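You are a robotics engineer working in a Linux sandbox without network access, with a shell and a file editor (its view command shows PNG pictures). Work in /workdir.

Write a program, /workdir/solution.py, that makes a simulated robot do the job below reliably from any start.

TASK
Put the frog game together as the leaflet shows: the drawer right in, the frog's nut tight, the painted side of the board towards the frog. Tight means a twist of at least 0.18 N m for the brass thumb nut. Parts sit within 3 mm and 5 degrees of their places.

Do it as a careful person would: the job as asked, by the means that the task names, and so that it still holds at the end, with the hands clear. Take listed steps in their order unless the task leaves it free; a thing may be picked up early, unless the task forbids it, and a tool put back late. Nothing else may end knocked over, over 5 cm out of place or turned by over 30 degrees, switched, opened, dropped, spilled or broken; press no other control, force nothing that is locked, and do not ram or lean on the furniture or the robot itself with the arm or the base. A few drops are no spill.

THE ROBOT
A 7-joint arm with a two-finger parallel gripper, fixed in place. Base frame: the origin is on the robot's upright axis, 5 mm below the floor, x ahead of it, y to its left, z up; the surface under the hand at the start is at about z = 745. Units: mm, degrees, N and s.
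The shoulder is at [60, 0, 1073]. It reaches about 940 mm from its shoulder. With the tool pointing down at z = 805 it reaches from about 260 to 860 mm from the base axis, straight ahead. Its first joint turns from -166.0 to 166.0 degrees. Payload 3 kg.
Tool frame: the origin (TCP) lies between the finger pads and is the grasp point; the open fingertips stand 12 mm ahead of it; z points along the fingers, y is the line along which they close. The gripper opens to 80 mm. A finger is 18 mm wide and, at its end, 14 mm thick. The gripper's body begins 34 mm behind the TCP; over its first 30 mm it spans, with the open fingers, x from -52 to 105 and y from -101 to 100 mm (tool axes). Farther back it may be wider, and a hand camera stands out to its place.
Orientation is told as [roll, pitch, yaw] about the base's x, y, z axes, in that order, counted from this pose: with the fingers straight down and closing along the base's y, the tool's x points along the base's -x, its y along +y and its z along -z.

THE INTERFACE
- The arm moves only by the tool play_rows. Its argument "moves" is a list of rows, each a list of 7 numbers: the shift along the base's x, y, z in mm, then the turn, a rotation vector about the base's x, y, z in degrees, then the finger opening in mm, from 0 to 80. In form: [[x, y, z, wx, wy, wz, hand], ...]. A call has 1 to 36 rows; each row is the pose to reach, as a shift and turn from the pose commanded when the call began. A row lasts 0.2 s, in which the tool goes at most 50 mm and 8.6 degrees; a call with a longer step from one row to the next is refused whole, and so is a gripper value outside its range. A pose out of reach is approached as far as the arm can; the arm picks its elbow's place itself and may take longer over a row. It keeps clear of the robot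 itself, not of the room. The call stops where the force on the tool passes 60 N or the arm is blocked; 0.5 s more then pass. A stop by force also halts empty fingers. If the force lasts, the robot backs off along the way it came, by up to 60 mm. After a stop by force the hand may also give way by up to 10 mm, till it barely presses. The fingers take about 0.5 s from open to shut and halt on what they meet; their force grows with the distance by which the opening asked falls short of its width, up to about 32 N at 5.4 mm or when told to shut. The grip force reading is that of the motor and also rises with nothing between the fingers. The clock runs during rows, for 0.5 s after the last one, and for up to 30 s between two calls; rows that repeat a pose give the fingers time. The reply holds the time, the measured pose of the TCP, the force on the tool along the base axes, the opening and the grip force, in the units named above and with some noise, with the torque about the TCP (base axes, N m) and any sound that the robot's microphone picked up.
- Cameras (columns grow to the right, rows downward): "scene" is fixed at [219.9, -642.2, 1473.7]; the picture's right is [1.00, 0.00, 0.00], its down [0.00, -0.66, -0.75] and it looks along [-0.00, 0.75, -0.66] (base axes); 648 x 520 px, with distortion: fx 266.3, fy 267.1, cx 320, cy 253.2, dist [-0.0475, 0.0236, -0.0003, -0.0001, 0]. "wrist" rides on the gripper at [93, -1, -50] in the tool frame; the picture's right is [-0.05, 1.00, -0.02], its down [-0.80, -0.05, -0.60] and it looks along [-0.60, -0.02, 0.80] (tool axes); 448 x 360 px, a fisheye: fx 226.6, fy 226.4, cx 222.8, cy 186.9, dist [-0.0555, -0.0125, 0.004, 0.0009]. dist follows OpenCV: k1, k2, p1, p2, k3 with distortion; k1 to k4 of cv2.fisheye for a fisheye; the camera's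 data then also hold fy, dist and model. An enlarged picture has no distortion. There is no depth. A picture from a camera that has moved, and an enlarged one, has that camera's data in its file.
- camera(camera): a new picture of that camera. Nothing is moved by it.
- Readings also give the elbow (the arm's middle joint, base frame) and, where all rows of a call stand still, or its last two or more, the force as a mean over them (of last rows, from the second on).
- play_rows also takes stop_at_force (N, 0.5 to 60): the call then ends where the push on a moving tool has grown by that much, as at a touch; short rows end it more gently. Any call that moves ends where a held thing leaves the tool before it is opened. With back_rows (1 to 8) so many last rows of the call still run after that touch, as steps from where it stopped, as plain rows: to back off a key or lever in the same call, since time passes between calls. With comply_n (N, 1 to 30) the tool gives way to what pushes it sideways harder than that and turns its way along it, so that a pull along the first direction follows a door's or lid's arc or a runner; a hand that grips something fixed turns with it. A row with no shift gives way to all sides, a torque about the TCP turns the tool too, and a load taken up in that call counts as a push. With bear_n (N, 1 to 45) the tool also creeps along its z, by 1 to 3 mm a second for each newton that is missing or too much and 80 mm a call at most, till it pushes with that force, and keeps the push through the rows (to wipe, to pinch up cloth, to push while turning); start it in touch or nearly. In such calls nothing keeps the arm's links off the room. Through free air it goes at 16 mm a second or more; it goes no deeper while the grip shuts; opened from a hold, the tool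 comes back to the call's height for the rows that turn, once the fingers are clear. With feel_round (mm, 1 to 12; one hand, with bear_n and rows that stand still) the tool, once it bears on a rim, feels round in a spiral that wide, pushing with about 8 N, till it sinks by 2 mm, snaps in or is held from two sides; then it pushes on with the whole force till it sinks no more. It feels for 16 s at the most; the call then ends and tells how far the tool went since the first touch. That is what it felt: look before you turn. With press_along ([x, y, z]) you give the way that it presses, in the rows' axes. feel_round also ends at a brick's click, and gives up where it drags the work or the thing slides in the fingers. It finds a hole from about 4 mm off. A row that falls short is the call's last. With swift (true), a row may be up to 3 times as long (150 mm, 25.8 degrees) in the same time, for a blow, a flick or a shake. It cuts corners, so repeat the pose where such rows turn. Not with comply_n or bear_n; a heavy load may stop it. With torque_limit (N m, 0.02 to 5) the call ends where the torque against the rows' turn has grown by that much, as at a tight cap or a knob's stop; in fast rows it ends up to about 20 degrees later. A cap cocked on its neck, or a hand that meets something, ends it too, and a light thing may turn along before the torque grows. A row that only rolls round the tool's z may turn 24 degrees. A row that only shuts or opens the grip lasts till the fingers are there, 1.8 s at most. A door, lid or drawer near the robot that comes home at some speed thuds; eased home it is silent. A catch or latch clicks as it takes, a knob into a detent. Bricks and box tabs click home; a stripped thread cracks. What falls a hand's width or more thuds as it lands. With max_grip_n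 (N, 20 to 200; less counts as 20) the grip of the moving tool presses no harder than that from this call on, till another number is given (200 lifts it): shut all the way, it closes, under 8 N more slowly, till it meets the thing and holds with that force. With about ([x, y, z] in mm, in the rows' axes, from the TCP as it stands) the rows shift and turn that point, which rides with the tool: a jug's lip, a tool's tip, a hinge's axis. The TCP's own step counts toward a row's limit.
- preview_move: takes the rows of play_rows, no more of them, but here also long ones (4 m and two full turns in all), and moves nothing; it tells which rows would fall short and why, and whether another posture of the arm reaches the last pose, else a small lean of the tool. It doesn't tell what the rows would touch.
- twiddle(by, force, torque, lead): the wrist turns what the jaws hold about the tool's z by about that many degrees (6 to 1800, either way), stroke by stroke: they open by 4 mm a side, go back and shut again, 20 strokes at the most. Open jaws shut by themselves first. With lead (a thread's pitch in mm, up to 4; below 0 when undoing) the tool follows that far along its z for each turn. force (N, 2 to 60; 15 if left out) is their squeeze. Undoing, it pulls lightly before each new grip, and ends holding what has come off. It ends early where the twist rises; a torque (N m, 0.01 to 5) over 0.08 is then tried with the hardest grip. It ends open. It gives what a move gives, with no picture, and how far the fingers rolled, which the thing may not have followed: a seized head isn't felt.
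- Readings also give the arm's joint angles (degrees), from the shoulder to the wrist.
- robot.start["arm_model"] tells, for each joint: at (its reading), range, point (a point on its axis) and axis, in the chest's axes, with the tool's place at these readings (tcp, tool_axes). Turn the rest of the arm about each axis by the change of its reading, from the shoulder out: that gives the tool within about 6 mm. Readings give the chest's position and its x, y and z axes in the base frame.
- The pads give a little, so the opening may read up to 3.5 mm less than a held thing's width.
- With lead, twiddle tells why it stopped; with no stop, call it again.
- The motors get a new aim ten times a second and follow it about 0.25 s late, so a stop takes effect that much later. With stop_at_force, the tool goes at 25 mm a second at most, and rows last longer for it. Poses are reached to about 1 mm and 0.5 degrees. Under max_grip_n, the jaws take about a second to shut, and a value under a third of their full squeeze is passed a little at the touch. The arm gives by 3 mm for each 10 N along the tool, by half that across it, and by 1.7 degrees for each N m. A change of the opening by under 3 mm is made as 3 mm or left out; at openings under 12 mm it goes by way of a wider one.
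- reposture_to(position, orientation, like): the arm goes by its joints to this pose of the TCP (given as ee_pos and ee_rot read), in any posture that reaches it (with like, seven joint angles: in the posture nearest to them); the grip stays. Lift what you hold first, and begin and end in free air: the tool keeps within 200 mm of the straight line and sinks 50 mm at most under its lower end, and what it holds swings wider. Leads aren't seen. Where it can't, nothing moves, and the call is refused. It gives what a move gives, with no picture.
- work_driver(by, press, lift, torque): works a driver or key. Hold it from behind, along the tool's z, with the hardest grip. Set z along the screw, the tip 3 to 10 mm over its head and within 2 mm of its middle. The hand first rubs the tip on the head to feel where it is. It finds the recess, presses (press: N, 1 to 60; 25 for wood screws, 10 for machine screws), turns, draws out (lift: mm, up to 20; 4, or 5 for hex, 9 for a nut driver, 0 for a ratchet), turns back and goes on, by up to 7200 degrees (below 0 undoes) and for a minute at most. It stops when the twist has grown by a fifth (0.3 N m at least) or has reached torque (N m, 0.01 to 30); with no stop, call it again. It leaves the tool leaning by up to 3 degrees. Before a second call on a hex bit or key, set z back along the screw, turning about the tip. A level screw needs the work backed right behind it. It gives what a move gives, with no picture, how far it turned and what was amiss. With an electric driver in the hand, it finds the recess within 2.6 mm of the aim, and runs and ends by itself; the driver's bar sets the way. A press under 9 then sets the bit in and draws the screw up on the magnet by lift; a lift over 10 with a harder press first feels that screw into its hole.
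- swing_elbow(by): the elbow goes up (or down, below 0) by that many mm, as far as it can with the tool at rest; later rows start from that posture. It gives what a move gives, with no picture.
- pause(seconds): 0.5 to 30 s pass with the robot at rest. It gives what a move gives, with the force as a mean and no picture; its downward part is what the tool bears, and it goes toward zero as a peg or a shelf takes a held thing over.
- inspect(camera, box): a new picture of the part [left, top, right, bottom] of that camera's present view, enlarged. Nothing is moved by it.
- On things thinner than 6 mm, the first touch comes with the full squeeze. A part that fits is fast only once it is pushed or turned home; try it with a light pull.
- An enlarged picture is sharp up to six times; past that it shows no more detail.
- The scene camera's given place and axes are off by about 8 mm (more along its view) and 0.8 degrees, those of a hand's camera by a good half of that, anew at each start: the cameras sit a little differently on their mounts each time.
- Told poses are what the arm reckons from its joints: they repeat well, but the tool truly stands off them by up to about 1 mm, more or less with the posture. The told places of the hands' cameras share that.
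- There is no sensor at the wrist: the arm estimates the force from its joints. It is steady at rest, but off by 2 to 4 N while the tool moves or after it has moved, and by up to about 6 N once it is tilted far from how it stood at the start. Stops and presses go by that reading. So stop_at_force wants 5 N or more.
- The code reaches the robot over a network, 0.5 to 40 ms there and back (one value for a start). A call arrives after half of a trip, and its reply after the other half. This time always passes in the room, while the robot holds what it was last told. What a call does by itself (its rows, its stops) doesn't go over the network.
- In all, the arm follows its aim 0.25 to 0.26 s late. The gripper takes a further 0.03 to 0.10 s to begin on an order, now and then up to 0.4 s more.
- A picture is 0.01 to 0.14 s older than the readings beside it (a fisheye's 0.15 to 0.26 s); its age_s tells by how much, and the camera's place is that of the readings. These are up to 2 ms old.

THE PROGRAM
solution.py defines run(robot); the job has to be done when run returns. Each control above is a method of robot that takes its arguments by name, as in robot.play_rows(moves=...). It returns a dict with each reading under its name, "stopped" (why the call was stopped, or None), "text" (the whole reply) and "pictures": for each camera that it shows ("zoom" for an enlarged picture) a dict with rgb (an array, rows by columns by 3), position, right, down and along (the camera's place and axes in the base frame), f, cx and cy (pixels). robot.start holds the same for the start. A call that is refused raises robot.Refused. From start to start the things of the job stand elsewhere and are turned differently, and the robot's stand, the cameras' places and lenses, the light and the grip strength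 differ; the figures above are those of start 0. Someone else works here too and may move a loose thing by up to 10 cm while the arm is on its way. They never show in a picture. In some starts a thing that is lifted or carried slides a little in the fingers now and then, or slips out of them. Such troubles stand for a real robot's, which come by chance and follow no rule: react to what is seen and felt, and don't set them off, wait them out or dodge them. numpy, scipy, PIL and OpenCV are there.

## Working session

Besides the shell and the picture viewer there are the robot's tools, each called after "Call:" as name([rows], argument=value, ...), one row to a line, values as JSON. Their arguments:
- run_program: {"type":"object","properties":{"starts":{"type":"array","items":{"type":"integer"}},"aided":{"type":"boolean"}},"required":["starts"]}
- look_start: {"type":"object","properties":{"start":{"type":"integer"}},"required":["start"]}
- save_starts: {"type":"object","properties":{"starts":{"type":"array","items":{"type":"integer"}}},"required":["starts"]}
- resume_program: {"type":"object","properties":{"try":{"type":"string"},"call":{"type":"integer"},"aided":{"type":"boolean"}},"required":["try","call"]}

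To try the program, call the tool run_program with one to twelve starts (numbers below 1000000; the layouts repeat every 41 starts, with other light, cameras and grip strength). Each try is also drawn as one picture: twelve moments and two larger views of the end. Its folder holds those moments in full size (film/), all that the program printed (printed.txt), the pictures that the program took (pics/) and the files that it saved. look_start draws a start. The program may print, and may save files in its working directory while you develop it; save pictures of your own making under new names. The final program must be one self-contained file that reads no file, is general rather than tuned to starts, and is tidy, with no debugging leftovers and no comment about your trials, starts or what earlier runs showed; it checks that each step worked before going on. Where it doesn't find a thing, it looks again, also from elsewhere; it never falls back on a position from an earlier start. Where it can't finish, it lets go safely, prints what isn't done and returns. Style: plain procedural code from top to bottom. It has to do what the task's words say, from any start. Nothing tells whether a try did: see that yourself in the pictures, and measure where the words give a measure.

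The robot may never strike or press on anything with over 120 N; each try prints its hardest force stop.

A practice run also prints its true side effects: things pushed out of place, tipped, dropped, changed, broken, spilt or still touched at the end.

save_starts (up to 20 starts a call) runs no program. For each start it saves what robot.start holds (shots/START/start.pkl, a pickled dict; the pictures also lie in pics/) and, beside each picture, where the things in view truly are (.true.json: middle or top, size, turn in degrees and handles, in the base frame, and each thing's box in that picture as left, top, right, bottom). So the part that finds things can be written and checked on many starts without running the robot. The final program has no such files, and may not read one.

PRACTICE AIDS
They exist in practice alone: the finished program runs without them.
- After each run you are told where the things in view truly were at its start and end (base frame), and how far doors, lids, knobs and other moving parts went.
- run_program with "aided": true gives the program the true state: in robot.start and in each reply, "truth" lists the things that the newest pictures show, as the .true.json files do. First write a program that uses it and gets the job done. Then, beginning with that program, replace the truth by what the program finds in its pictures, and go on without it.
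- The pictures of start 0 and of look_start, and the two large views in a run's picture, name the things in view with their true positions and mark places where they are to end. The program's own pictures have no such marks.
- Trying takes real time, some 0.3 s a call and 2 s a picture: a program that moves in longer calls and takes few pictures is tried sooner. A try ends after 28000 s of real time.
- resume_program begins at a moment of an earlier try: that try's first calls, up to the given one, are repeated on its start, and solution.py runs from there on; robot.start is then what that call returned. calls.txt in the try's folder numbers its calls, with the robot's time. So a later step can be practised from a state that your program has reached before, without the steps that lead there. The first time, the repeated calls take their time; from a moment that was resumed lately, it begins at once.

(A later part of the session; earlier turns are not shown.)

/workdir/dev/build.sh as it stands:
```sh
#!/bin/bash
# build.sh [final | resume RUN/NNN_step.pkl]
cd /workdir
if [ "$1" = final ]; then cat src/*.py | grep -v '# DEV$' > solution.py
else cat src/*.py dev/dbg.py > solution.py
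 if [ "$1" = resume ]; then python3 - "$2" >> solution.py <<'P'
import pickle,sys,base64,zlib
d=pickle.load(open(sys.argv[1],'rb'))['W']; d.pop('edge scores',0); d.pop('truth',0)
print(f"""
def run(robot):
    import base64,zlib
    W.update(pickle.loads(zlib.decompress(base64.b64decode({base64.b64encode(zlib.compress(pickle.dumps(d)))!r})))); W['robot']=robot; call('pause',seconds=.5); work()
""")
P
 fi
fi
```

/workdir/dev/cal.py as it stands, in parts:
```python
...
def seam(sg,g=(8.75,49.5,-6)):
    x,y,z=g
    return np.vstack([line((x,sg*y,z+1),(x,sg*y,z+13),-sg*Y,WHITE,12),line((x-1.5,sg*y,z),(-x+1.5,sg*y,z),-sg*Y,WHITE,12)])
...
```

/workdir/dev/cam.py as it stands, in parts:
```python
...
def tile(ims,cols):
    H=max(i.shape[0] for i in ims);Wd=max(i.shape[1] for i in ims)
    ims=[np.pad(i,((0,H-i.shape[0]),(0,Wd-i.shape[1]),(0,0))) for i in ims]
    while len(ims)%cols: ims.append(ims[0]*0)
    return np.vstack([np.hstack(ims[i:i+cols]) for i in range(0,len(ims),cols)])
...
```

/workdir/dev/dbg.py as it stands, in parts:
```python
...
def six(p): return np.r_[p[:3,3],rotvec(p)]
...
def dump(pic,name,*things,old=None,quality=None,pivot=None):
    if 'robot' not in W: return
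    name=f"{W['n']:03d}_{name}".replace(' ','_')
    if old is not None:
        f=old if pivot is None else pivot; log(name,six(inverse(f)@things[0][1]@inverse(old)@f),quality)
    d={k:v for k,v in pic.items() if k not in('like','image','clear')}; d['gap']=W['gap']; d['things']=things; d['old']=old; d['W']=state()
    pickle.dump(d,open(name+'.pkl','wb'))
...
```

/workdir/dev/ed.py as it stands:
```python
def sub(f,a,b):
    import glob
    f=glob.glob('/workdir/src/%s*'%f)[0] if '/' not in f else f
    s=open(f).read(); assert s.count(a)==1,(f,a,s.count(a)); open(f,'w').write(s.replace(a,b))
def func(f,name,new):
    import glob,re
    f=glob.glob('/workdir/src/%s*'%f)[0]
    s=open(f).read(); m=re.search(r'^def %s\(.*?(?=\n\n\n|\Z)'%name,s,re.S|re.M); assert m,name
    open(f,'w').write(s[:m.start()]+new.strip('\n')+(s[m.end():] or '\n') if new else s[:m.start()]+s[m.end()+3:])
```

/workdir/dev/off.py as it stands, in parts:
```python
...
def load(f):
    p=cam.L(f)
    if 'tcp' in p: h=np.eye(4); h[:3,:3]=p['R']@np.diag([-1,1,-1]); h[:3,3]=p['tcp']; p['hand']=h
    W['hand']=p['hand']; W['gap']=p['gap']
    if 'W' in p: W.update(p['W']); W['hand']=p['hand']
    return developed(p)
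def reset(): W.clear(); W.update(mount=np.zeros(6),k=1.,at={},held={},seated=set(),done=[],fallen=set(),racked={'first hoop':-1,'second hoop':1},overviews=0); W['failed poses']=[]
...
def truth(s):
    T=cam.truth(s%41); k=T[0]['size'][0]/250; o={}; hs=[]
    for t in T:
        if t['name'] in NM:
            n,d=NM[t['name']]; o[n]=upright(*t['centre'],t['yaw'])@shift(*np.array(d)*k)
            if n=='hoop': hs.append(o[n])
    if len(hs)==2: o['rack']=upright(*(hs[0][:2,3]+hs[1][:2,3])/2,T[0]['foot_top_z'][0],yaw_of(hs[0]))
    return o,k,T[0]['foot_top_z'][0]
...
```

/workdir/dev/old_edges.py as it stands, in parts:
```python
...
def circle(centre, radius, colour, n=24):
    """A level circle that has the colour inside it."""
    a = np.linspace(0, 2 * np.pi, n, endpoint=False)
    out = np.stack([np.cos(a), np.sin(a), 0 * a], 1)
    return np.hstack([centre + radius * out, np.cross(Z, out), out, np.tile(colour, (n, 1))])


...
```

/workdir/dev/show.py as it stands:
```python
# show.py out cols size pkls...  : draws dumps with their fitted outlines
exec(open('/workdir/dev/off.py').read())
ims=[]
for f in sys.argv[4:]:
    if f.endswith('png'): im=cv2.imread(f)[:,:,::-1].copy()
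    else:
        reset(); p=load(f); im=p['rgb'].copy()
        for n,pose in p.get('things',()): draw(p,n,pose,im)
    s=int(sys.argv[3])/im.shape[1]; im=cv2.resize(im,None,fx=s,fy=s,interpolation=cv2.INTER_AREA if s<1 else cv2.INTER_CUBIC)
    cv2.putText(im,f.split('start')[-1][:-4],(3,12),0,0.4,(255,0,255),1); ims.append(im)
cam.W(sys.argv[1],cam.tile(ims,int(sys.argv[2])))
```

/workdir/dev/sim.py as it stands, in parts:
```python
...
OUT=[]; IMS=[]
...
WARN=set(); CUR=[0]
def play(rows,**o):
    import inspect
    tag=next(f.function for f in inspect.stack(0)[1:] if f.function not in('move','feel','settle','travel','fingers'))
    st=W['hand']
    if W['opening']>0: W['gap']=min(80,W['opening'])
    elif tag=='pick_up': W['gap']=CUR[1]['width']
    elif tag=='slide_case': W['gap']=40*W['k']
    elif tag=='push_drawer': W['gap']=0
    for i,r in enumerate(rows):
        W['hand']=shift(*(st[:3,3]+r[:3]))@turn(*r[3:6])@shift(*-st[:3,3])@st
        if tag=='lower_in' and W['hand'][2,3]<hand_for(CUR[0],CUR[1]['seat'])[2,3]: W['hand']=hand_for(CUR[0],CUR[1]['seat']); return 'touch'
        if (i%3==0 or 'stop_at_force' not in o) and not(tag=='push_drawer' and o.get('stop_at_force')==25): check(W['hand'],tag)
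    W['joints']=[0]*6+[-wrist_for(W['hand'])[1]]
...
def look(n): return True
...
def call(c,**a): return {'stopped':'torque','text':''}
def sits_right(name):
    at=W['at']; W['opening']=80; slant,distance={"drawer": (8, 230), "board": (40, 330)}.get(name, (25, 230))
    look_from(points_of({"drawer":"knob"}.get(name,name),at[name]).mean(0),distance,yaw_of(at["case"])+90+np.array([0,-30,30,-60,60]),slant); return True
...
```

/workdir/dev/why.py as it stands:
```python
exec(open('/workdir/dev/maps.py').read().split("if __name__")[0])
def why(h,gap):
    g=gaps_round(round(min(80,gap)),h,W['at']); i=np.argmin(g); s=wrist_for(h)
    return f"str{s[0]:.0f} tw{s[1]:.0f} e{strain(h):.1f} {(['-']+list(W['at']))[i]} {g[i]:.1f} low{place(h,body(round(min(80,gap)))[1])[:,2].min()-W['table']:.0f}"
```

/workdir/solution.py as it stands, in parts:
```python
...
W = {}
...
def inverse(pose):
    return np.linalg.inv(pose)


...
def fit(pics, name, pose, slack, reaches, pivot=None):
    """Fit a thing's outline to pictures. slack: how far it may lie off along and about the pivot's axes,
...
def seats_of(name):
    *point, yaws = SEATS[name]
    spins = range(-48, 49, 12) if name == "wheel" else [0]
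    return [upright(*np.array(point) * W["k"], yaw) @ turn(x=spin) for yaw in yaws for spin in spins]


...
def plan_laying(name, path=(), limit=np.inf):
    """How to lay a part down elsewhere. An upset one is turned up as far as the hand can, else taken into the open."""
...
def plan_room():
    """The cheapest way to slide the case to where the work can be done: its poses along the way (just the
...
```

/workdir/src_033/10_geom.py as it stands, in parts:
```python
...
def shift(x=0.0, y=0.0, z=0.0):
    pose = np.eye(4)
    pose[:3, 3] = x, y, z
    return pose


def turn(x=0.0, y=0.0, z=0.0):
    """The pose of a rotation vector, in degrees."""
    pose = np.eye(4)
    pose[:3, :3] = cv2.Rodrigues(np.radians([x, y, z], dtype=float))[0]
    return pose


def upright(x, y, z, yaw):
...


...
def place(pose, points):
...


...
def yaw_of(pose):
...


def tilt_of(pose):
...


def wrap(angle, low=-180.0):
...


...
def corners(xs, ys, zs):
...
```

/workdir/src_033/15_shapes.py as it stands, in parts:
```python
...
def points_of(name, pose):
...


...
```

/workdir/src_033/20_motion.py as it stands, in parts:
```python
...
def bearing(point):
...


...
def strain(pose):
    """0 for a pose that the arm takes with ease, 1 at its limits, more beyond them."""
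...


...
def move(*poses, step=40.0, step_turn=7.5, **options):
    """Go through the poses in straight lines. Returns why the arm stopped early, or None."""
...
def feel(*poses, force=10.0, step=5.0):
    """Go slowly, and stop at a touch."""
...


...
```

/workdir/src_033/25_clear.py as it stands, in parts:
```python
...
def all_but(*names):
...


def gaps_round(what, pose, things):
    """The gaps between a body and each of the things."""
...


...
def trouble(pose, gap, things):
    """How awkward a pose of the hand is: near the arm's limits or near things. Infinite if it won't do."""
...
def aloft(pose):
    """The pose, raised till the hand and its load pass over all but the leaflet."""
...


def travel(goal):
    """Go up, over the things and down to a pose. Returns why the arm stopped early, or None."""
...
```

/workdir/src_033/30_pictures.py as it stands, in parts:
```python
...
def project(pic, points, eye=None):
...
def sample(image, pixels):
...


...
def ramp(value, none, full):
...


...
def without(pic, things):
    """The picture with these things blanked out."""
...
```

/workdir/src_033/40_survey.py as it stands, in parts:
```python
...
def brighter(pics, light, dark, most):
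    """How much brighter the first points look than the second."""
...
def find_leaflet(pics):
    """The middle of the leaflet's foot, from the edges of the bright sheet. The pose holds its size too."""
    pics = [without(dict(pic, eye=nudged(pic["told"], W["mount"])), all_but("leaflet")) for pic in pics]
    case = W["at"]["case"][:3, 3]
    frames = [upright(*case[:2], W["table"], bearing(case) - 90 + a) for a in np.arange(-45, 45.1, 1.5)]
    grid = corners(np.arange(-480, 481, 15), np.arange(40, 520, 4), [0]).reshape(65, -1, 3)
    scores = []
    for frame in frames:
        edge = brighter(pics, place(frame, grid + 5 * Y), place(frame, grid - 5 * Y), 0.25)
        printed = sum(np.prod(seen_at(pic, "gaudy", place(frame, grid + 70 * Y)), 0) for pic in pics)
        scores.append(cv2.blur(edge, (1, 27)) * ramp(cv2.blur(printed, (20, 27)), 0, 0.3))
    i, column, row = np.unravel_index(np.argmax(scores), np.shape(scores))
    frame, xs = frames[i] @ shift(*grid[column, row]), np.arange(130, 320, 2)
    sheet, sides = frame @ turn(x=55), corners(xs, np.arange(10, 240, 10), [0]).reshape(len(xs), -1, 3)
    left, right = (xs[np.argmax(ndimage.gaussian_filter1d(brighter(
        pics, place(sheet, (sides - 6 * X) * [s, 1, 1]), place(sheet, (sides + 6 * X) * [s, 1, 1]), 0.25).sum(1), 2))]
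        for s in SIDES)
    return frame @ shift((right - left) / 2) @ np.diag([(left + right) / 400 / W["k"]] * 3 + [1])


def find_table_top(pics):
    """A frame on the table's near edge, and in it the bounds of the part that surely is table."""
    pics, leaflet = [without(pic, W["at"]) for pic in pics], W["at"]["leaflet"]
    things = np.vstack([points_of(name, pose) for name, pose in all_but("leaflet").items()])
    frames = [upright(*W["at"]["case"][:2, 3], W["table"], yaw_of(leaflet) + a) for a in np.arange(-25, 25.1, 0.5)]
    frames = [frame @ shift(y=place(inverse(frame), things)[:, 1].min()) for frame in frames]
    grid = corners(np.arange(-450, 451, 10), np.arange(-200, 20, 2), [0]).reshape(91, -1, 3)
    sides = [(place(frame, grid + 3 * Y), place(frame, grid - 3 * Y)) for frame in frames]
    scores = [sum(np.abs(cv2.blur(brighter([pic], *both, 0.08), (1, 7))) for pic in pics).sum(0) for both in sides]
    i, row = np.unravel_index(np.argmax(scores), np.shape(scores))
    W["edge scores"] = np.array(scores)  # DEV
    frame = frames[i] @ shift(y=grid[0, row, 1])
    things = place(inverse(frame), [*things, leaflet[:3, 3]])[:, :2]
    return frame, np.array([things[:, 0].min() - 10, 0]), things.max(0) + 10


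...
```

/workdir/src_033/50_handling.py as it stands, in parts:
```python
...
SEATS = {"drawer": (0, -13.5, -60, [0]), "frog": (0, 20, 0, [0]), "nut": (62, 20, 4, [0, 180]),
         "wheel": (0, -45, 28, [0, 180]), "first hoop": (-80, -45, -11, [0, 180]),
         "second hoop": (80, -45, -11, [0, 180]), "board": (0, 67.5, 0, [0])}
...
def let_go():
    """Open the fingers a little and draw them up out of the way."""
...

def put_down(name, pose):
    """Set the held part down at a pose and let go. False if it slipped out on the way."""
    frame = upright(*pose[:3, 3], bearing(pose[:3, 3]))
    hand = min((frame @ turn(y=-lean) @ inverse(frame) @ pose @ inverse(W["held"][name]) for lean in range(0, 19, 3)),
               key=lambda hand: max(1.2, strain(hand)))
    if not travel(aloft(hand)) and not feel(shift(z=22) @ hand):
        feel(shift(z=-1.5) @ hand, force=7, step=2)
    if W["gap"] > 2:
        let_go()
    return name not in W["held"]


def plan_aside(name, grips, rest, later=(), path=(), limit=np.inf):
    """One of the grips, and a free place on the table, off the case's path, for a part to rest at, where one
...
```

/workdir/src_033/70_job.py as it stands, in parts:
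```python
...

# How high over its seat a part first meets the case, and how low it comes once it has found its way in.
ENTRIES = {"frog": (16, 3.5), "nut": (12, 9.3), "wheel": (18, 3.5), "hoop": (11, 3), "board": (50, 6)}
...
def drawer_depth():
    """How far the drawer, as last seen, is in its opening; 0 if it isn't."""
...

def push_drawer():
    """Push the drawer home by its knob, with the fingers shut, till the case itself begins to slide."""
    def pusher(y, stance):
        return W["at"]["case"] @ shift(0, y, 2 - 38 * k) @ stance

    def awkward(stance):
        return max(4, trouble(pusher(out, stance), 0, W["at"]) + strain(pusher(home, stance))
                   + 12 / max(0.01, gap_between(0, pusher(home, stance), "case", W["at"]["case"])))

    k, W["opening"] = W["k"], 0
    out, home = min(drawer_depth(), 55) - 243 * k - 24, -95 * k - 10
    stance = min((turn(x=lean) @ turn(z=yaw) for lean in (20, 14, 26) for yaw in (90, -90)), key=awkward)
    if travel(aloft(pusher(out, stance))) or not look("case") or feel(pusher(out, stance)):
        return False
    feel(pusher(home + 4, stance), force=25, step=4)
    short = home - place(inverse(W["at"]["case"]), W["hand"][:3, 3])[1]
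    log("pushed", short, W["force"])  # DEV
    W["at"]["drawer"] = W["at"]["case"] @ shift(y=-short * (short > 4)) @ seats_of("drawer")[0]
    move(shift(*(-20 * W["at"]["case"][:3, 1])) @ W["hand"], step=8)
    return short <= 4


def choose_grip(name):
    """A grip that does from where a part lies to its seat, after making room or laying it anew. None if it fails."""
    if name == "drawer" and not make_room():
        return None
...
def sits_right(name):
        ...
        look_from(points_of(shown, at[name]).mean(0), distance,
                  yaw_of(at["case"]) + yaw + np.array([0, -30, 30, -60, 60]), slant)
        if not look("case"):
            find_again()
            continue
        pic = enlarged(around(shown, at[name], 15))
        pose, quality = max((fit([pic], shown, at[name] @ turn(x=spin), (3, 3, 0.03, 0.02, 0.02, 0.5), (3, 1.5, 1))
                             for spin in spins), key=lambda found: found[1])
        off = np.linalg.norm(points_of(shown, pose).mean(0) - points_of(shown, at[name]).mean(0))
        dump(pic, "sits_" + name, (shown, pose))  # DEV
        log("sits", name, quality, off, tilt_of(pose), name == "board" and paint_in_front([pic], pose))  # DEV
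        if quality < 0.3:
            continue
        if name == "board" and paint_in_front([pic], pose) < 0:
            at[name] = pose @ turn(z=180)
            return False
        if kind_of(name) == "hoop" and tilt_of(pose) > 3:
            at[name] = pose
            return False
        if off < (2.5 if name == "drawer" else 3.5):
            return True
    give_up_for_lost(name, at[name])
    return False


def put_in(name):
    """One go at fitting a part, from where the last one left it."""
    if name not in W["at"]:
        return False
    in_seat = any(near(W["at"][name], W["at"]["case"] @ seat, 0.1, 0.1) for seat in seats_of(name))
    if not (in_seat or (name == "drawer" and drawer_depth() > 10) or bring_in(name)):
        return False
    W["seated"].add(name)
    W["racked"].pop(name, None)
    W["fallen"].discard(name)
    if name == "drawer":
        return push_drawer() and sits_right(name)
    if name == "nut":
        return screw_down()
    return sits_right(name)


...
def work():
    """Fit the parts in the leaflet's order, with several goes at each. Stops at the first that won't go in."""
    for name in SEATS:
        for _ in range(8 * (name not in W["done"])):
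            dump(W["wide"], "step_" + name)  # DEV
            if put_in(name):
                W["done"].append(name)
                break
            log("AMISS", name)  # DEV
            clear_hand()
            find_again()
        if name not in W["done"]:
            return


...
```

View /tmp/a.png

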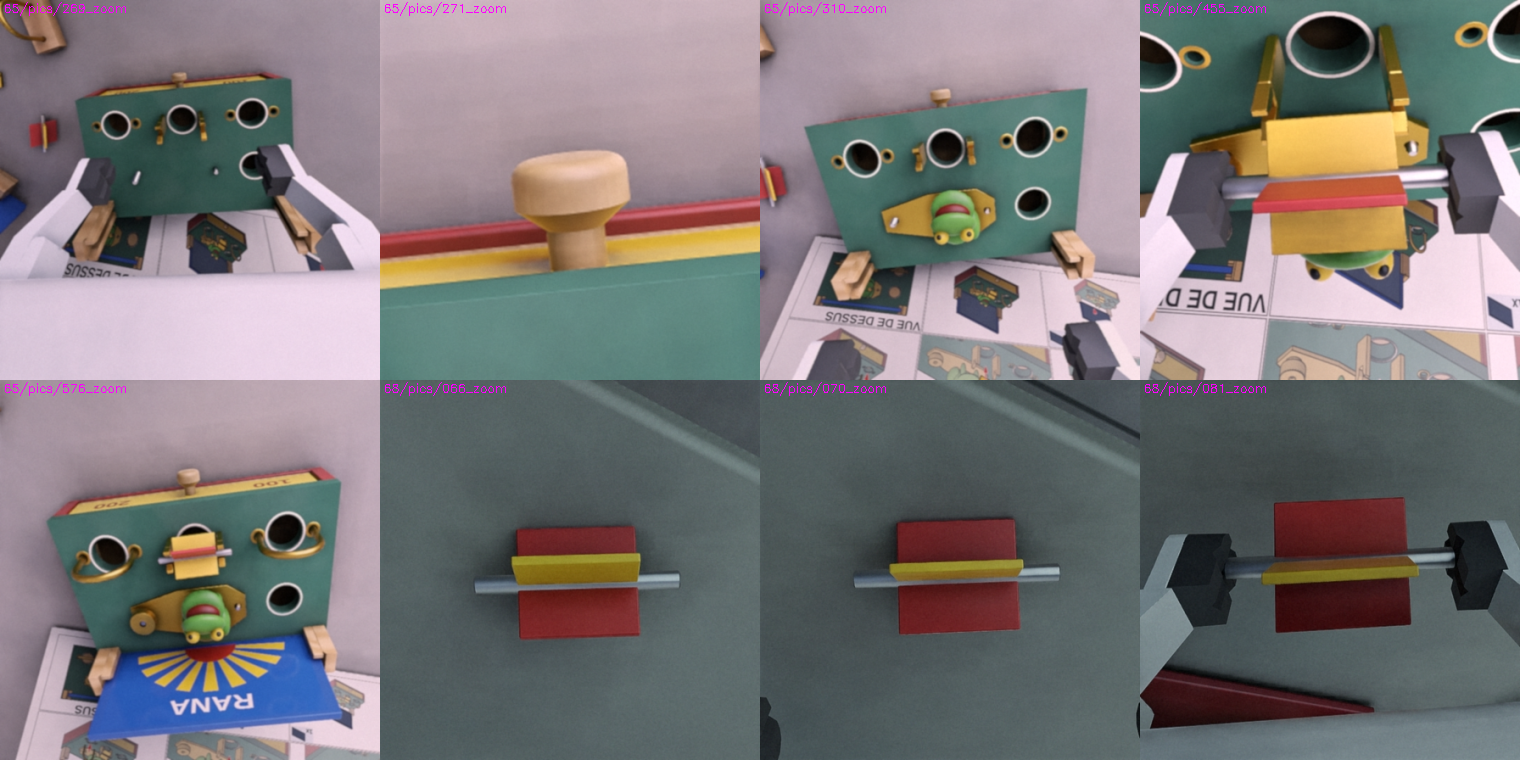

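```bash
cd /workdir && cat src/*.py dev/dbg.py > solution.py; cat >> solution.py <<'E'

def work():
    dump(W["wide"], "step_drawer"); path,way=plan_room(); print(way,W['top']); print(plan_laying(way[0],path)[1])
E
cat > dev/knob.py <<'E'
# knob offset over time in dev runs
exec(open('/workdir/dev/off.py').read())
for d in sys.argv[1:]:
    out=[]
    for f in sorted(glob.glob(d+'/*look_case.pkl')):
        reset(); p=load(f)
        if 'drawer' not in W['done']: continue
        c=p['things'][0][1]; s=c@seats_of('drawer')[0]
        pose,q=fit([p],'knob',s,(3,3,.03,.02,.02,.5),(3,1.5,1)); o=(inverse(s)@pose)[:2,3]
        if q>.5 and not W['held']: out.append(f"{len(W['done'])}:{o[0]:.1f},{o[1]:.1f}")
    print(d,*out)
E
python3 dev/knob.py runs/029_start* runs/031_start55 runs/028_start4[0234678]
```

```text
runs/029_start52 1:0.2,-0.9 3:0.0,-0.5 4:0.9,-0.6 5:-0.7,-0.7 6:-0.7,-1.4
runs/029_start53 1:0.7,-1.0 3:-0.0,-0.2 4:0.9,-0.3 5:-0.8,-0.3 6:-0.0,-0.4
runs/029_start54 1:0.8,-1.4 3:0.5,-0.9 4:1.2,-0.9 5:-0.5,-1.0 6:0.5,-1.1
runs/029_start55 1:0.8,-1.4 1:1.2,-1.8 1:-0.7,1.0 1:0.7,-1.5 1:1.3,-1.8 1:-0.6,0.9 1:0.7,-1.5 1:1.1,-1.8 1:-0.7,0.9 1:0.8,-1.4 1:1.3,-1.9 1:-0.7,1.0 1:0.7,-1.5 1:1.4,-1.8 1:-0.7,1.0 1:0.8,-1.5 1:1.4,-1.8 1:-0.6,1.0 1:0.7,-1.5 1:1.3,-1.8 1:-0.7,0.9
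runs/029_start56 1:0.7,-1.0 3:0.5,-0.3 4:1.1,-0.3 5:-0.5,-0.3 6:0.4,-0.4
runs/029_start57 1:-0.9,-1.4 3:-1.8,-1.0 4:-0.5,-1.1 5:-2.4,-1.0 6:-2.0,-1.3
runs/029_start58 1:-0.1,-1.2 3:-0.3,-0.6 4:0.7,-0.7 5:-1.2,-0.7 6:-0.3,-0.7
runs/029_start59 1:0.4,-1.1 3:-0.5,-0.5 4:0.1,-0.5 5:-1.4,-0.6 6:-0.5,-0.6
runs/029_start60 1:-0.0,-1.1 3:-0.4,-0.9 4:0.4,-1.0 5:-1.2,-1.1 6:-0.4,-1.1
runs/029_start61 1:0.0,-1.4 3:-0.2,-0.4 4:0.9,-0.6 5:-1.0,-0.5 6:-0.2,-0.8
runs/029_start62 1:-0.1,-0.9 3:-0.3,-0.2 4:0.5,-0.4 5:-1.1,-0.4 6:-0.2,-0.4
runs/029_start63 1:0.2,-1.1 3:0.2,-0.6 4:1.0,-0.7 5:-0.9,-0.7 6:0.2,-0.9
runs/031_start55 1:0.7,-1.5 3:0.5,-0.2 4:1.2,-0.3 5:-0.7,-0.3 6:0.4,-0.4
runs/028_start40 1:-0.3,-0.9 3:-0.4,-0.2 4:0.5,-0.3 5:-1.0,-0.3 6:-0.4,-0.4
runs/028_start42 1:-1.0,-1.3 3:-1.0,-0.3 4:-0.1,-0.4 5:-1.9,-0.4 6:-1.0,-0.6
runs/028_start43 1:-0.5,-1.0 3:-0.7,-0.9 4:0.3,-0.9 5:-1.5,-1.0 6:-0.7,-0.9
runs/028_start44 1:-0.4,-0.7 3:-0.7,-0.2 4:0.2,-0.4 5:-1.4,-0.3 6:-0.7,-0.4
runs/028_start46 1:-0.2,-1.1 3:-0.5,-0.5 4:0.3,-0.5 5:-1.4,-0.5 6:-0.5,-0.6
runs/028_start47 1:-0.4,-1.1 3:-0.8,-0.5 4:-0.2,-0.6 5:-1.7,-0.6
runs/028_start48 1:-0.7,-1.2 3:-1.4,-2.0 4:-0.3,-2.0 5:-1.9,-2.1 6:-1.3,-2.2
```

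Call:
resume_program(try="033_start68", call=1)

```text
start 68: the program ran to its end; ended at 76 s after 52 calls; force stops 0; side effects: none; picture: runs/034_start68/film.png
truly, at the start (base frame, mm): frog game case middle [695.0, 314.0, 789.0], turned -68.0 degrees; scoring drawer middle [492.0, 594.0, 753.0], turned -141.0 degrees; green frog middle [599.0, 47.0, 760.0], turned -19.0 degrees; paddle wheel middle [465.0, 192.0, 744.0], turned 147.0 degrees; painted back board middle [883.0, 29.0, 795.0], turned 124.0 degrees; brass hoop middle [757.0, -24.0, 769.0], turned 83.0 degrees; brass hoop middle [746.0, -111.0, 769.0], turned 83.0 degrees; brass thumb nut middle [697.0, -99.0, 738.0], turned -132.0 degrees; drilled block middle [752.0, -67.0, 740.0], turned -97.0 degrees
truly, at the end (base frame, mm): frog game case middle [695.0, 314.0, 789.0], turned -68.0 degrees; scoring drawer middle [492.0, 594.0, 753.0], turned -141.0 degrees; green frog middle [599.0, 47.0, 760.0], turned -19.0 degrees; paddle wheel middle [465.0, 192.0, 744.0], turned 147.0 degrees; painted back board middle [883.0, 29.0, 795.0], turned 124.0 degrees; brass hoop middle [757.0, -24.0, 769.0], turned 83.0 degrees; brass hoop middle [746.0, -111.0, 769.0], turned 83.0 degrees; brass thumb nut middle [697.0, -99.0, 738.0], turned -132.0 degrees; drilled block middle [752.0, -67.0, 740.0], turned -97.0 degrees; grooved block middle [883.0, 29.0, 744.0], turned -56.0 degrees
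['wheel'] (array([[  0.31,   0.95,   0.  , 330.59],
       [ -0.95,   0.31,   0.  , 196.88],
       [  0.  ,   0.  ,   1.  , 729.17],
       [  0.  ,   0.  ,   0.  ,   1.  ]]), array([-437.21,    0.  ]), array([474.68, 534.06]))
[[  1.     0.     0.   511.94]
 [  0.     1.     0.   -73.4 ]
 [  0.     0.     1.   741.95]
 [  0.     0.     0.     1.  ]]
Not fitted: drawer, frog, nut, wheel, first hoop, second hoop, board
```

```bash
cd /workdir; cat > dev/edge.py <<'E'
exec(open('/workdir/dev/off.py').read())
def get(d):
    reset(); f=sorted(glob.glob(d+'/*step_drawer.pkl'))[0]; n=int(f.split('/')[-1][:3])
    pics=[load(g) for g in sorted(glob.glob(d+'/*_ov.pkl')) if int(g.split('/')[-1][:3])<=n][-6:]; load(f); return pics
def birds(pics,frames):
    fr=upright(*W['at']['case'][:2,3],W['table'],yaw_of(W['at']['leaflet']))
    g=place(fr,corners(np.arange(-700,700,3),np.arange(200,-600,-3),[0]).reshape(467,-1,3).transpose(1,0,2)); ims=[]
    for p in pics:
        px=project(p,g); im=(sample(p['rgb'],px)*sample(p['clear'],px)[...,None]).astype(np.uint8)
        for f,c in zip(frames,((255,0,255),(0,255,0))):
            for q in place(inverse(fr)@f,corners(np.arange(-450,451,30),[0],[0])): cv2.circle(im,(int((q[0]+700)/3),int((200-q[1])/3)),1,c,-1)
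        ims.append(im)
    return ims
if __name__=='__main__' and 'edge' in sys.argv[0]:
    pics=get(sys.argv[1]); cam.W('/tmp/a.png',cam.tile(birds(pics,[W['top'][0],find_table_top(pics)[0]]),3))
E
python3 dev/edge.py runs/034_start68
```

```text
(no output)
```

View /tmp/a.png

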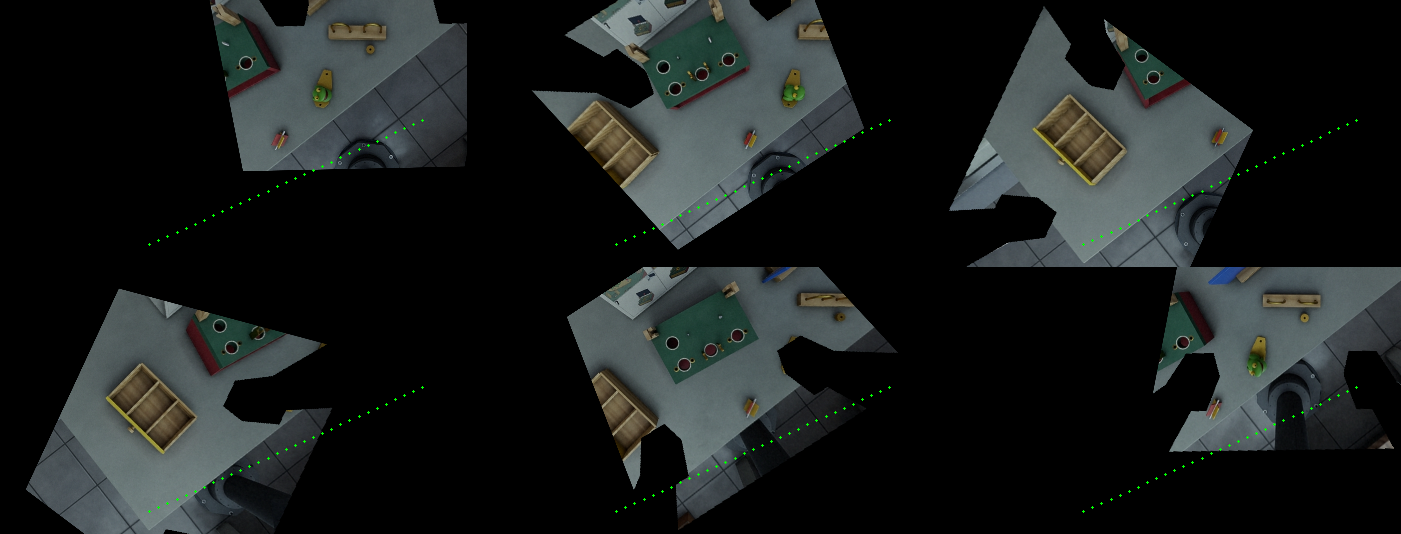

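```bash
cd /workdir && cat > /tmp/e2.py <<'E'
exec(open('/workdir/dev/off.py').read())
D={}
for d in sorted(glob.glob('runs/0[2-9]*')):
    f=sorted(glob.glob(d+'/0*step_drawer.pkl'))
    if f and glob.glob(d+'/*seam.pkl'): D[int(d.split('start')[-1])]=f[0]
for s in sorted(D,key=lambda s:(s%41,s)):
    w=pickle.load(open(D[s],'rb'))['W']; fr,lo,hi=w['top']; l=w['at']['leaflet']; c=w['at']['case']
    T=[t for t in cam.truth(s%41) if t['name']=='leaflet']
    print(s,f"edge {wrap(yaw_of(fr)-bearing(c[:3,3])+90):.0f} d{-place(inverse(fr),[0,0,0])[1]:.0f} leaf {wrap(yaw_of(l)-yaw_of(fr)):.0f} y{place(inverse(fr),l[:3,3])[1]:.0f} x{place(inverse(fr),l[:3,3])[0]:.0f} w{np.linalg.norm(l[:3,0])*400*w['k']:.0f}",*[f"T{wrap(t['yaw']-yaw_of(l)):.0f}" for t in T],end=' | ')
pickle.dump(D,open('/tmp/D.pkl','wb'))
E
python3 /tmp/e2.py
```

```text
0 edge 2 d370 leaf 0 y435 x-41 w456 | 41 edge 2 d367 leaf 0 y437 x-49 w464 | 1 edge 10 d397 leaf 2 y459 x82 w416 | 42 edge 10 d397 leaf 2 y459 x82 w416 | 2 edge -13 d464 leaf -4 y435 x122 w446 | 43 edge -13 d469 leaf -4 y429 x123 w448 | 3 edge 1 d326 leaf -1 y441 x-63 w420 | 44 edge 0 d326 leaf -0 y441 x-66 w422 | 4 edge -6 d415 leaf -2 y464 x78 w432 | 45 edge -6 d416 leaf 0 y462 x79 w430 | 5 edge -1 d439 leaf -0 y454 x-27 w408 | 46 edge -0 d441 leaf -1 y451 x-26 w410 | 6 edge 0 d458 leaf 1 y473 x27 w414 | 47 edge 0 d458 leaf 1 y469 x28 w408 | 7 edge 0 d465 leaf 2 y430 x40 w424 | 48 edge 0 d462 leaf 2 y432 x42 w432 | 8 edge -4 d387 leaf -6 y457 x-67 w412 | 49 edge -4 d385 leaf -7 y456 x-66 w410 | 9 edge -2 d383 leaf 12 y435 x107 w412 | 50 edge -2 d384 leaf 12 y431 x108 w404 | 10 edge -5 d430 leaf -1 y439 x-46 w400 | 51 edge -6 d432 leaf -0 y437 x-49 w408 | 11 edge -10 d388 leaf -1 y444 x47 w446 | 52 edge -9 d385 leaf 0 y447 x52 w448 | 12 edge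 1 d455 leaf 0 y435 x30 w414 | 53 edge 1 d456 leaf 0 y439 x32 w418 | 13 edge -6 d424 leaf 0 y450 x94 w450 | 54 edge -6 d426 leaf 0 y448 x94 w454 | 14 edge 10 d327 leaf -2 y453 x-28 w410 | 55 edge 9 d329 leaf -2 y452 x-29 w406 | 15 edge 6 d343 leaf 2 y420 x18 w438 | 56 edge 6 d341 leaf 2 y421 x19 w436 | 16 edge 14 d430 leaf -2 y416 x-23 w466 | 57 edge 14 d432 leaf -2 y414 x-24 w464 | 17 edge 10 d332 leaf 0 y448 x-66 w456 | 58 edge 11 d332 leaf 1 y449 x-62 w460 | 18 edge 2 d385 leaf -4 y448 x-94 w400 | 59 edge 2 d383 leaf -4 y451 x-93 w398 | 19 edge 14 d324 leaf 0 y454 x-74 w428 | 60 edge 13 d322 leaf 0 y456 x-77 w428 | 20 edge 6 d413 leaf -2 y421 x26 w442 | 61 edge 6 d409 leaf -2 y424 x33 w432 | 21 edge 15 d322 leaf 2 y455 x28 w452 | 62 edge 15 d323 leaf 2 y454 x32 w452 | 22 edge 2 d317 leaf 0 y449 x-61 w442 | 63 edge 3 d312 leaf 0 y453 x-58 w444 | 23 edge 0 d400 leaf 1 y411 x-47 w436 | 24 edge -14 d377 leaf -2 y374 x-84 w452 T1 | 25 edge 8 d452 leaf 0 y457 x-28 w464 | 26 edge 14 d336 leaf 2 y426 x-33 w458 | 27 edge 6 d448 leaf 2 y471 x67 w404 | 68 edge -8 d375 leaf -24 y265 x461 w306 | 28 edge 6 d460 leaf 0 y438 x66 w450 | 29 edge -11 d457 leaf 5 y424 x56 w428 | 30 edge 2 d315 leaf -2 y474 x-108 w396 | 31 edge 16 d313 leaf 0 y406 x-88 w424 T-1 | 32 edge -4 d472 leaf 4 y445 x50 w418 | 33 edge 8 d485 leaf -5 y439 x-51 w420 | 34 edge 9 d315 leaf 4 y413 x-82 w400 | 35 edge 0 d413 leaf 10 y451 x-37 w398 | 36 edge -6 d369 leaf 1 y462 x99 w446 | 37 edge 9 d374 leaf -2 y453 x28 w420 | 38 edge -2 d406 leaf 6 y447 x-2 w434 | 39 edge 7 d400 leaf -4 y429 x55 w424 | 40 edge -3 d499 leaf -4 y426 x-53 w426 | 
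```

```bash
cd /workdir && python3 dev/show.py /tmp/a.png 3 448 runs/034_start68/*_sv.pkl
```

```text
(no output)
```

View /tmp/a.png

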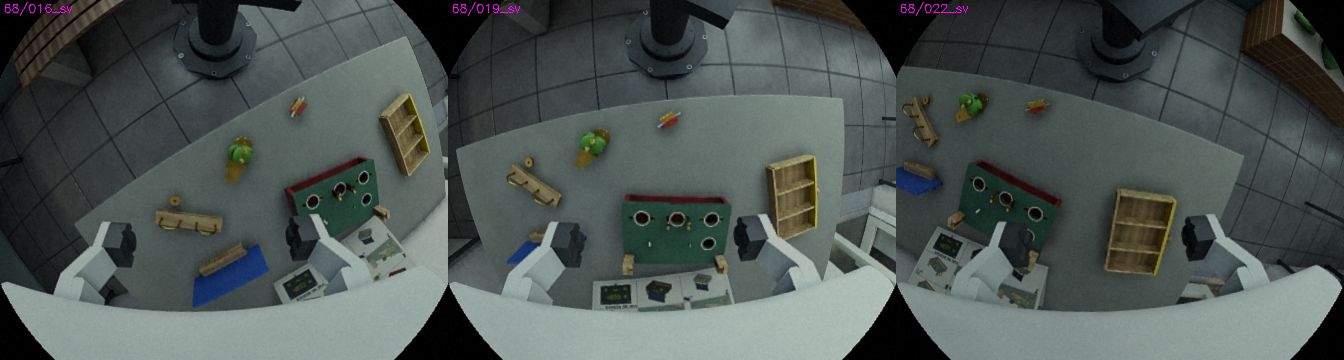

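```bash
cd /workdir && python3 - <<'E'
exec(open('dev/ed.py').read())
sub('40','''for a in np.arange(-45, 45.1, 1.5)]
    grid = corners(np.arange(-480, 481, 15), np.arange(40, 520, 4), [0]).reshape(65, -1, 3)
    scores = []
    for frame in frames:
        edge = brighter(pics, place''','''for a in np.arange(-36, 36.1, 1.5)]
    grid = corners(np.arange(-480, 481, 15), np.arange(40, 520, 4), [0]).reshape(65, -1, 3)
    scores, greys = [], [dict(pic, clear=pic["clear"] * (pic["like"]["gaudy"] < 0.9)) for pic in pics]
    for frame in frames:
        edge = brighter(greys, place''')
sub('40','''scores.append(cv2.blur(edge, (1, 27)) * ramp(cv2.blur(printed, (20, 27)), 0, 0.3))
''','''scores.append(ndimage.uniform_filter1d(edge, 27, axis=0, mode="constant")
                      * ramp(cv2.blur(printed, (20, 27)), 0, 0.3))
    W["leaf scores"] = np.array(scores) if "robot" not in W else 0  # DEV
''')
sub('40','''    pics, leaflet = [without(pic, W["at"]) for pic in pics], W["at"]["leaflet"]
''','''    pics, case = [without(pic, W["at"]) for pic in pics], W["at"]["case"][:3, 3]
''')
sub('40','''[upright(*W["at"]["case"][:2, 3], W["table"], yaw_of(leaflet) + a) for a in np.arange(-25, 25.1, 0.5)]''','''[upright(*case[:2], W["table"], bearing(case) - 90 + a) for a in np.arange(-30, 30.1, 0.5)]''')
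sub('40','[*things, leaflet[:3, 3]]','[*things, W["at"]["leaflet"][:3, 3]]')
E
cat > dev/regleaf.py <<'E'
exec(open('/workdir/dev/edge.py').read().split("if __name__")[0])
D=pickle.load(open('/tmp/D.pkl','rb'))
def margin(S,w):
    i=np.unravel_index(np.argmax(S),S.shape); T=S.copy(); T[tuple(slice(max(0,a-b),a+b+1) for a,b in zip(i,w))]=0; return T.max()/S.max()
for s in sorted(D,reverse=True)[int(sys.argv[1])::2]:
    d=D[s].rsplit('/',1)[0]; reset(); sv=[load(f) for f in sorted(glob.glob(d+'/*_sv.pkl'))[-3:]]; pics=get(d); at=dict(W['at']); old=at['leaflet']; out=[]
    for P in (sv,sv+pics):
        W['at']={'case':at['case']}; l=find_leaflet(P); out+=[np.linalg.norm(l[:3,3]-old[:3,3]),abs(wrap(yaw_of(l)-yaw_of(old))),margin(W['leaf scores'],(6,99,10))]
    W['at']=dict(at,leaflet=l); fr=find_table_top(pics)[0]; o=inverse(W['top'][0])@fr; out+=[abs(o[1,3]),abs(yaw_of(o)),margin(W['edge scores'],(8,15))]
    print(s,np.round(out,2),'!!' if (np.array(out)>[15,3.1,.6,10,2,.6,5,1,.6]).any() else '',flush=True)
E
(timeout 570 python3 dev/regleaf.py 0 > /tmp/o1 2>&1 &  timeout 570 python3 dev/regleaf.py 1 > /tmp/o2 2>&1; wait); cat /tmp/o1 /tmp/o2 | wc -l; cat /tmp/o1 /tmp/o2 | grep -E '!!|rror'
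```

```text
65
68 [494.32  37.5    0.44 526.15  39.     0.31  83.49  13.5    0.47] !!
46 [3.   0.   0.36 0.   0.   0.26 0.   0.   0.61] !!
32 [4.29 1.5  0.39 0.   0.   0.32 0.   0.   0.62] !!
```

```bash
cd /workdir && python3 - <<'E'
exec(open('dev/ed.py').read())
func('50','put_down','''def put_down(name, pose):
    """Set the held part down at a pose and let go. False if it slipped out on the way or nothing bears it there."""
    frame, tilted = upright(*pose[:3, 3], bearing(pose[:3, 3])), tilt_of(pose) > 5  # a tilted part gives way unfelt
    hand = min((frame @ turn(y=-lean) @ inverse(frame) @ pose @ inverse(W["held"][name]) for lean in range(0, 19, 3)),
               key=lambda hand: max(1.2, strain(hand)))
    landed = (travel(aloft(hand)) or feel(shift(z=22) @ hand)
              or feel(shift(z=-1.5 if tilted else -14) @ hand, force=6, step=1.5) or tilted)
    if not landed:
        W["top"][1][1] += 40  # the table's near edge lies farther in
    elif W["gap"] > 2:
        let_go()
    return name not in W["held"]
''')
func('70','push_drawer','''def push_drawer():
    """Push the drawer home by its knob, with the fingers shut, till the case itself begins to slide."""
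    def pusher(y, stance):
        return W["at"]["case"] @ shift(0, y, 2 - 38 * k) @ stance

    def leeway(stance):
        return gaps_round(0, pusher(home, stance), all_but("drawer")).min()

    def awkward(stance):
        return max(4, trouble(pusher(out, stance), 0, W["at"]) + strain(pusher(home, stance)) + 12 / leeway(stance))

    k, depth, W["opening"] = W["k"], drawer_depth(), 0
    out, home = (depth - 10 if depth > 140 * k else min(depth, 55)) - 243 * k - 24, -95 * k - 10
    stances = [turn(x=lean) @ turn(z=yaw) for lean in (20, 14, 26, 35, 45) for yaw in (90, -90)]
    stance = min((stance for stance in stances if leeway(stance) > 0), key=awkward, default=None)
    if stance is not None: log("stance", six(stance)[3:], awkward(stance), leeway(stance))  # DEV
    if stance is None or travel(aloft(pusher(out, stance))) or not look("case") or feel(pusher(out, stance)):
        return False
    feel(pusher(home + 4, stance), force=25, step=4)
    short = home - place(inverse(W["at"]["case"]), W["hand"][:3, 3])[1]
    log("pushed", short, W["force"])  # DEV
    W["at"]["drawer"] = W["at"]["case"] @ shift(y=-short * (short > 4)) @ seats_of("drawer")[0]
    move(shift(*(-20 * W["at"]["case"][:3, 1])) @ W["hand"], step=8)
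    return short <= 4
''')
sub('70','''def sits_right(name):
    """Look whether a part is in its seat, from up to three sides."""''','''def sits_right(name, within=3.0):
    """Look whether a part is within so many mm of its seat, from up to three sides."""''')
sub('70','''        off = np.linalg.norm(points_of(shown, pose).mean(0) - points_of(shown, at[name]).mean(0))
''','''        off = points_of(shown, pose).mean(0) - points_of(shown, at[name]).mean(0)
        off = -off @ at["case"][:3, 1] if name == "drawer" else np.linalg.norm(off)
''')
sub('70','if off < (2.5 if name == "drawer" else 3.5):','if off < within:')
sub('70','push_drawer() and sits_right(name)','push_drawer() and sits_right(name, 2.2)')
sub('70','''    for name in SEATS:
        for _ in range(8 *''','''    for name in STEPS:
        if name in W["done"] and not sits_right(name, 1.0):
            W["done"].remove(name)
        for _ in range(8 *''')
sub('70','''# How high over its seat''','''# The drawer comes up again, for a look, since the work on the case may shake it out a little.
STEPS = ["drawer", "frog", "nut", "drawer", "wheel", "first hoop", "second hoop", "board", "drawer"]
# How high over its seat''')
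E
cat > /tmp/pd.py <<'E'
exec(open('/workdir/dev/sim.py').read().split("if __name__=='__main__'")[0])
def log(*a):
    if a[0]=='stance': OUT.append(f"{a[1][0]:.0f}/{a[1][2]:.0f} c{a[2]:.0f} g{a[3]:.0f}")
seen=set()
for f in sorted(glob.glob('runs/02[02689]_*/*step_board.pkl'),reverse=True):
    s=int(f.split('start')[1].split('/')[0])%41
    if s in seen: continue
    seen.add(s); reset(); load(f); W['seated']=set(W['seated'])|{'board'}; W['at']['board']=W['at']['case']@seats_of('board')[0]; OUT.clear(); WARN.clear(); W['hand']=aloft(W['hand'])
    sits_right('drawer'); ok=push_drawer(); sits_right('drawer'); print(s,'' if ok else 'FAIL',*OUT,*WARN,end=' | ')
E
python3 /tmp/pd.py; echo; cat > /tmp/kn.py <<'E'
exec(open('/workdir/dev/off.py').read())
o=[]
for f in sorted(glob.glob('runs/02[26789]_*/*sits_drawer.pkl')):
    d=pickle.load(open(f,'rb')); W.update(d['W']); a=W['at']; o.append(-(points_of('knob',d['things'][0][1]).mean(0)-points_of('knob',a['drawer']).mean(0))@a['case'][:3,1])
print(np.sort(o).round(1))
E
python3 /tmp/kn.py; grep -hE "sits (frog|wheel|first|second|board)" runs/02[6-9]*/log.txt | awk '{n=($3=="first"||$3=="second")?1:0; if($(4+n)>.3 && $(5+n)>2.2) print}'
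```

```text
22  11/90 c4 g7 | 21  16/89 c4 g6 | 20  27/-87 c4 g4 !push_drawer:0-drawer | 19  27/-87 c4 g8 !push_drawer:0-drawer | 18  16/89 c4 g11 | 17  16/89 c4 g12 | 16  27/-87 c4 g4 !push_drawer:0-drawer | 15  11/90 c4 g6 | 13  16/89 c4 g12 | 12  27/-87 c4 g7 !push_drawer:0-drawer | 11  27/-87 c4 g8 !push_drawer:0-drawer | 10  16/89 c4 g9 | 9  27/-87 c4 g4 !push_drawer:0-drawer | 8  11/90 c4 g7 | 7  16/89 c4 g12 | 6  16/89 c4 g11 | 5  16/89 c4 g11 | 3  16/89 c4 g9 | 2  16/89 c4 g9 | 1  11/90 c4 g7 | 40  27/-87 c4 g7 !push_drawer:0-drawer | 39  27/-87 c4 g5 !push_drawer:0-drawer | 38  16/89 c4 g10 | 35  27/-87 c4 g4 !push_drawer:0-drawer | 34  16/89 c4 g11 | 32  27/-87 c4 g7 !push_drawer:0-drawer | 30  16/89 c4 g12 | 28  16/89 c4 g11 | 25  11/90 c4 g8 | 24  11/90 c4 g7 | 0  16/89 c4 g12 | 
[-1.5 -1.3 -1.3 -1.3 -1.2 -1.2 -1.2 -1.1 -1.1 -1.1 -1.1 -1.  -0.7 -0.3 -0.2 -0.1 -0.1 -0.1 -0.1 -0.1 -0.1 -0.1 -0.  -0.  -0.  -0.  -0.  -0.  -0.  -0.   0.   0.   0.
  0.   0.   0.   0.   0.   0.1  0.1  0.1  0.1  0.1  0.1  0.1  0.1  0.1  0.2  0.2  0.2  0.3  0.4  0.5  0.8]
[371] sits first hoop 0.65 2.96 5.00 False
[613] sits first hoop 0.66 2.80 5.01 False
[628] sits second hoop 0.67 4.33 4.99 False
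[387] sits second hoop 0.66 2.58 5.00 False
```

```bash
cd /workdir && python3 - <<'E'
exec(open('dev/ed.py').read())
sub('70','off = -off @ at["case"][:3, 1] if name == "drawer" else np.linalg.norm(off)','off = np.linalg.norm(off @ at["case"][:3, 1] if name == "drawer" else off)')
sub('70','sits_right(name, 1.0)','sits_right(name, 0.7)')
s=open('dev/sim.py').read().replace('def sits_right(name):','def sits_right(name,w=0):').replace("        if (i%3==0","        if tag=='put_down' and o.get('stop_at_force')==6 and W['hand'][2,3]<st[2,3]-21: return 'touch'\n        if (i%3==0"); open('dev/sim.py','w').write(s)
E
dev/build.sh; python3 -m py_compile solution.py; python3 dev/sim.py 0 17
```

```text
0 9s aside-wheel(0:16) drawer:2 frog:1 nut:7 wheel:2 first:7 second:6 board:3
17 12s aside-wheel(0:16) slide9 drawer:15 frog:2 nut:6 wheel:1 first:8 second:16 board:2 !pick_up:drawer-case
```

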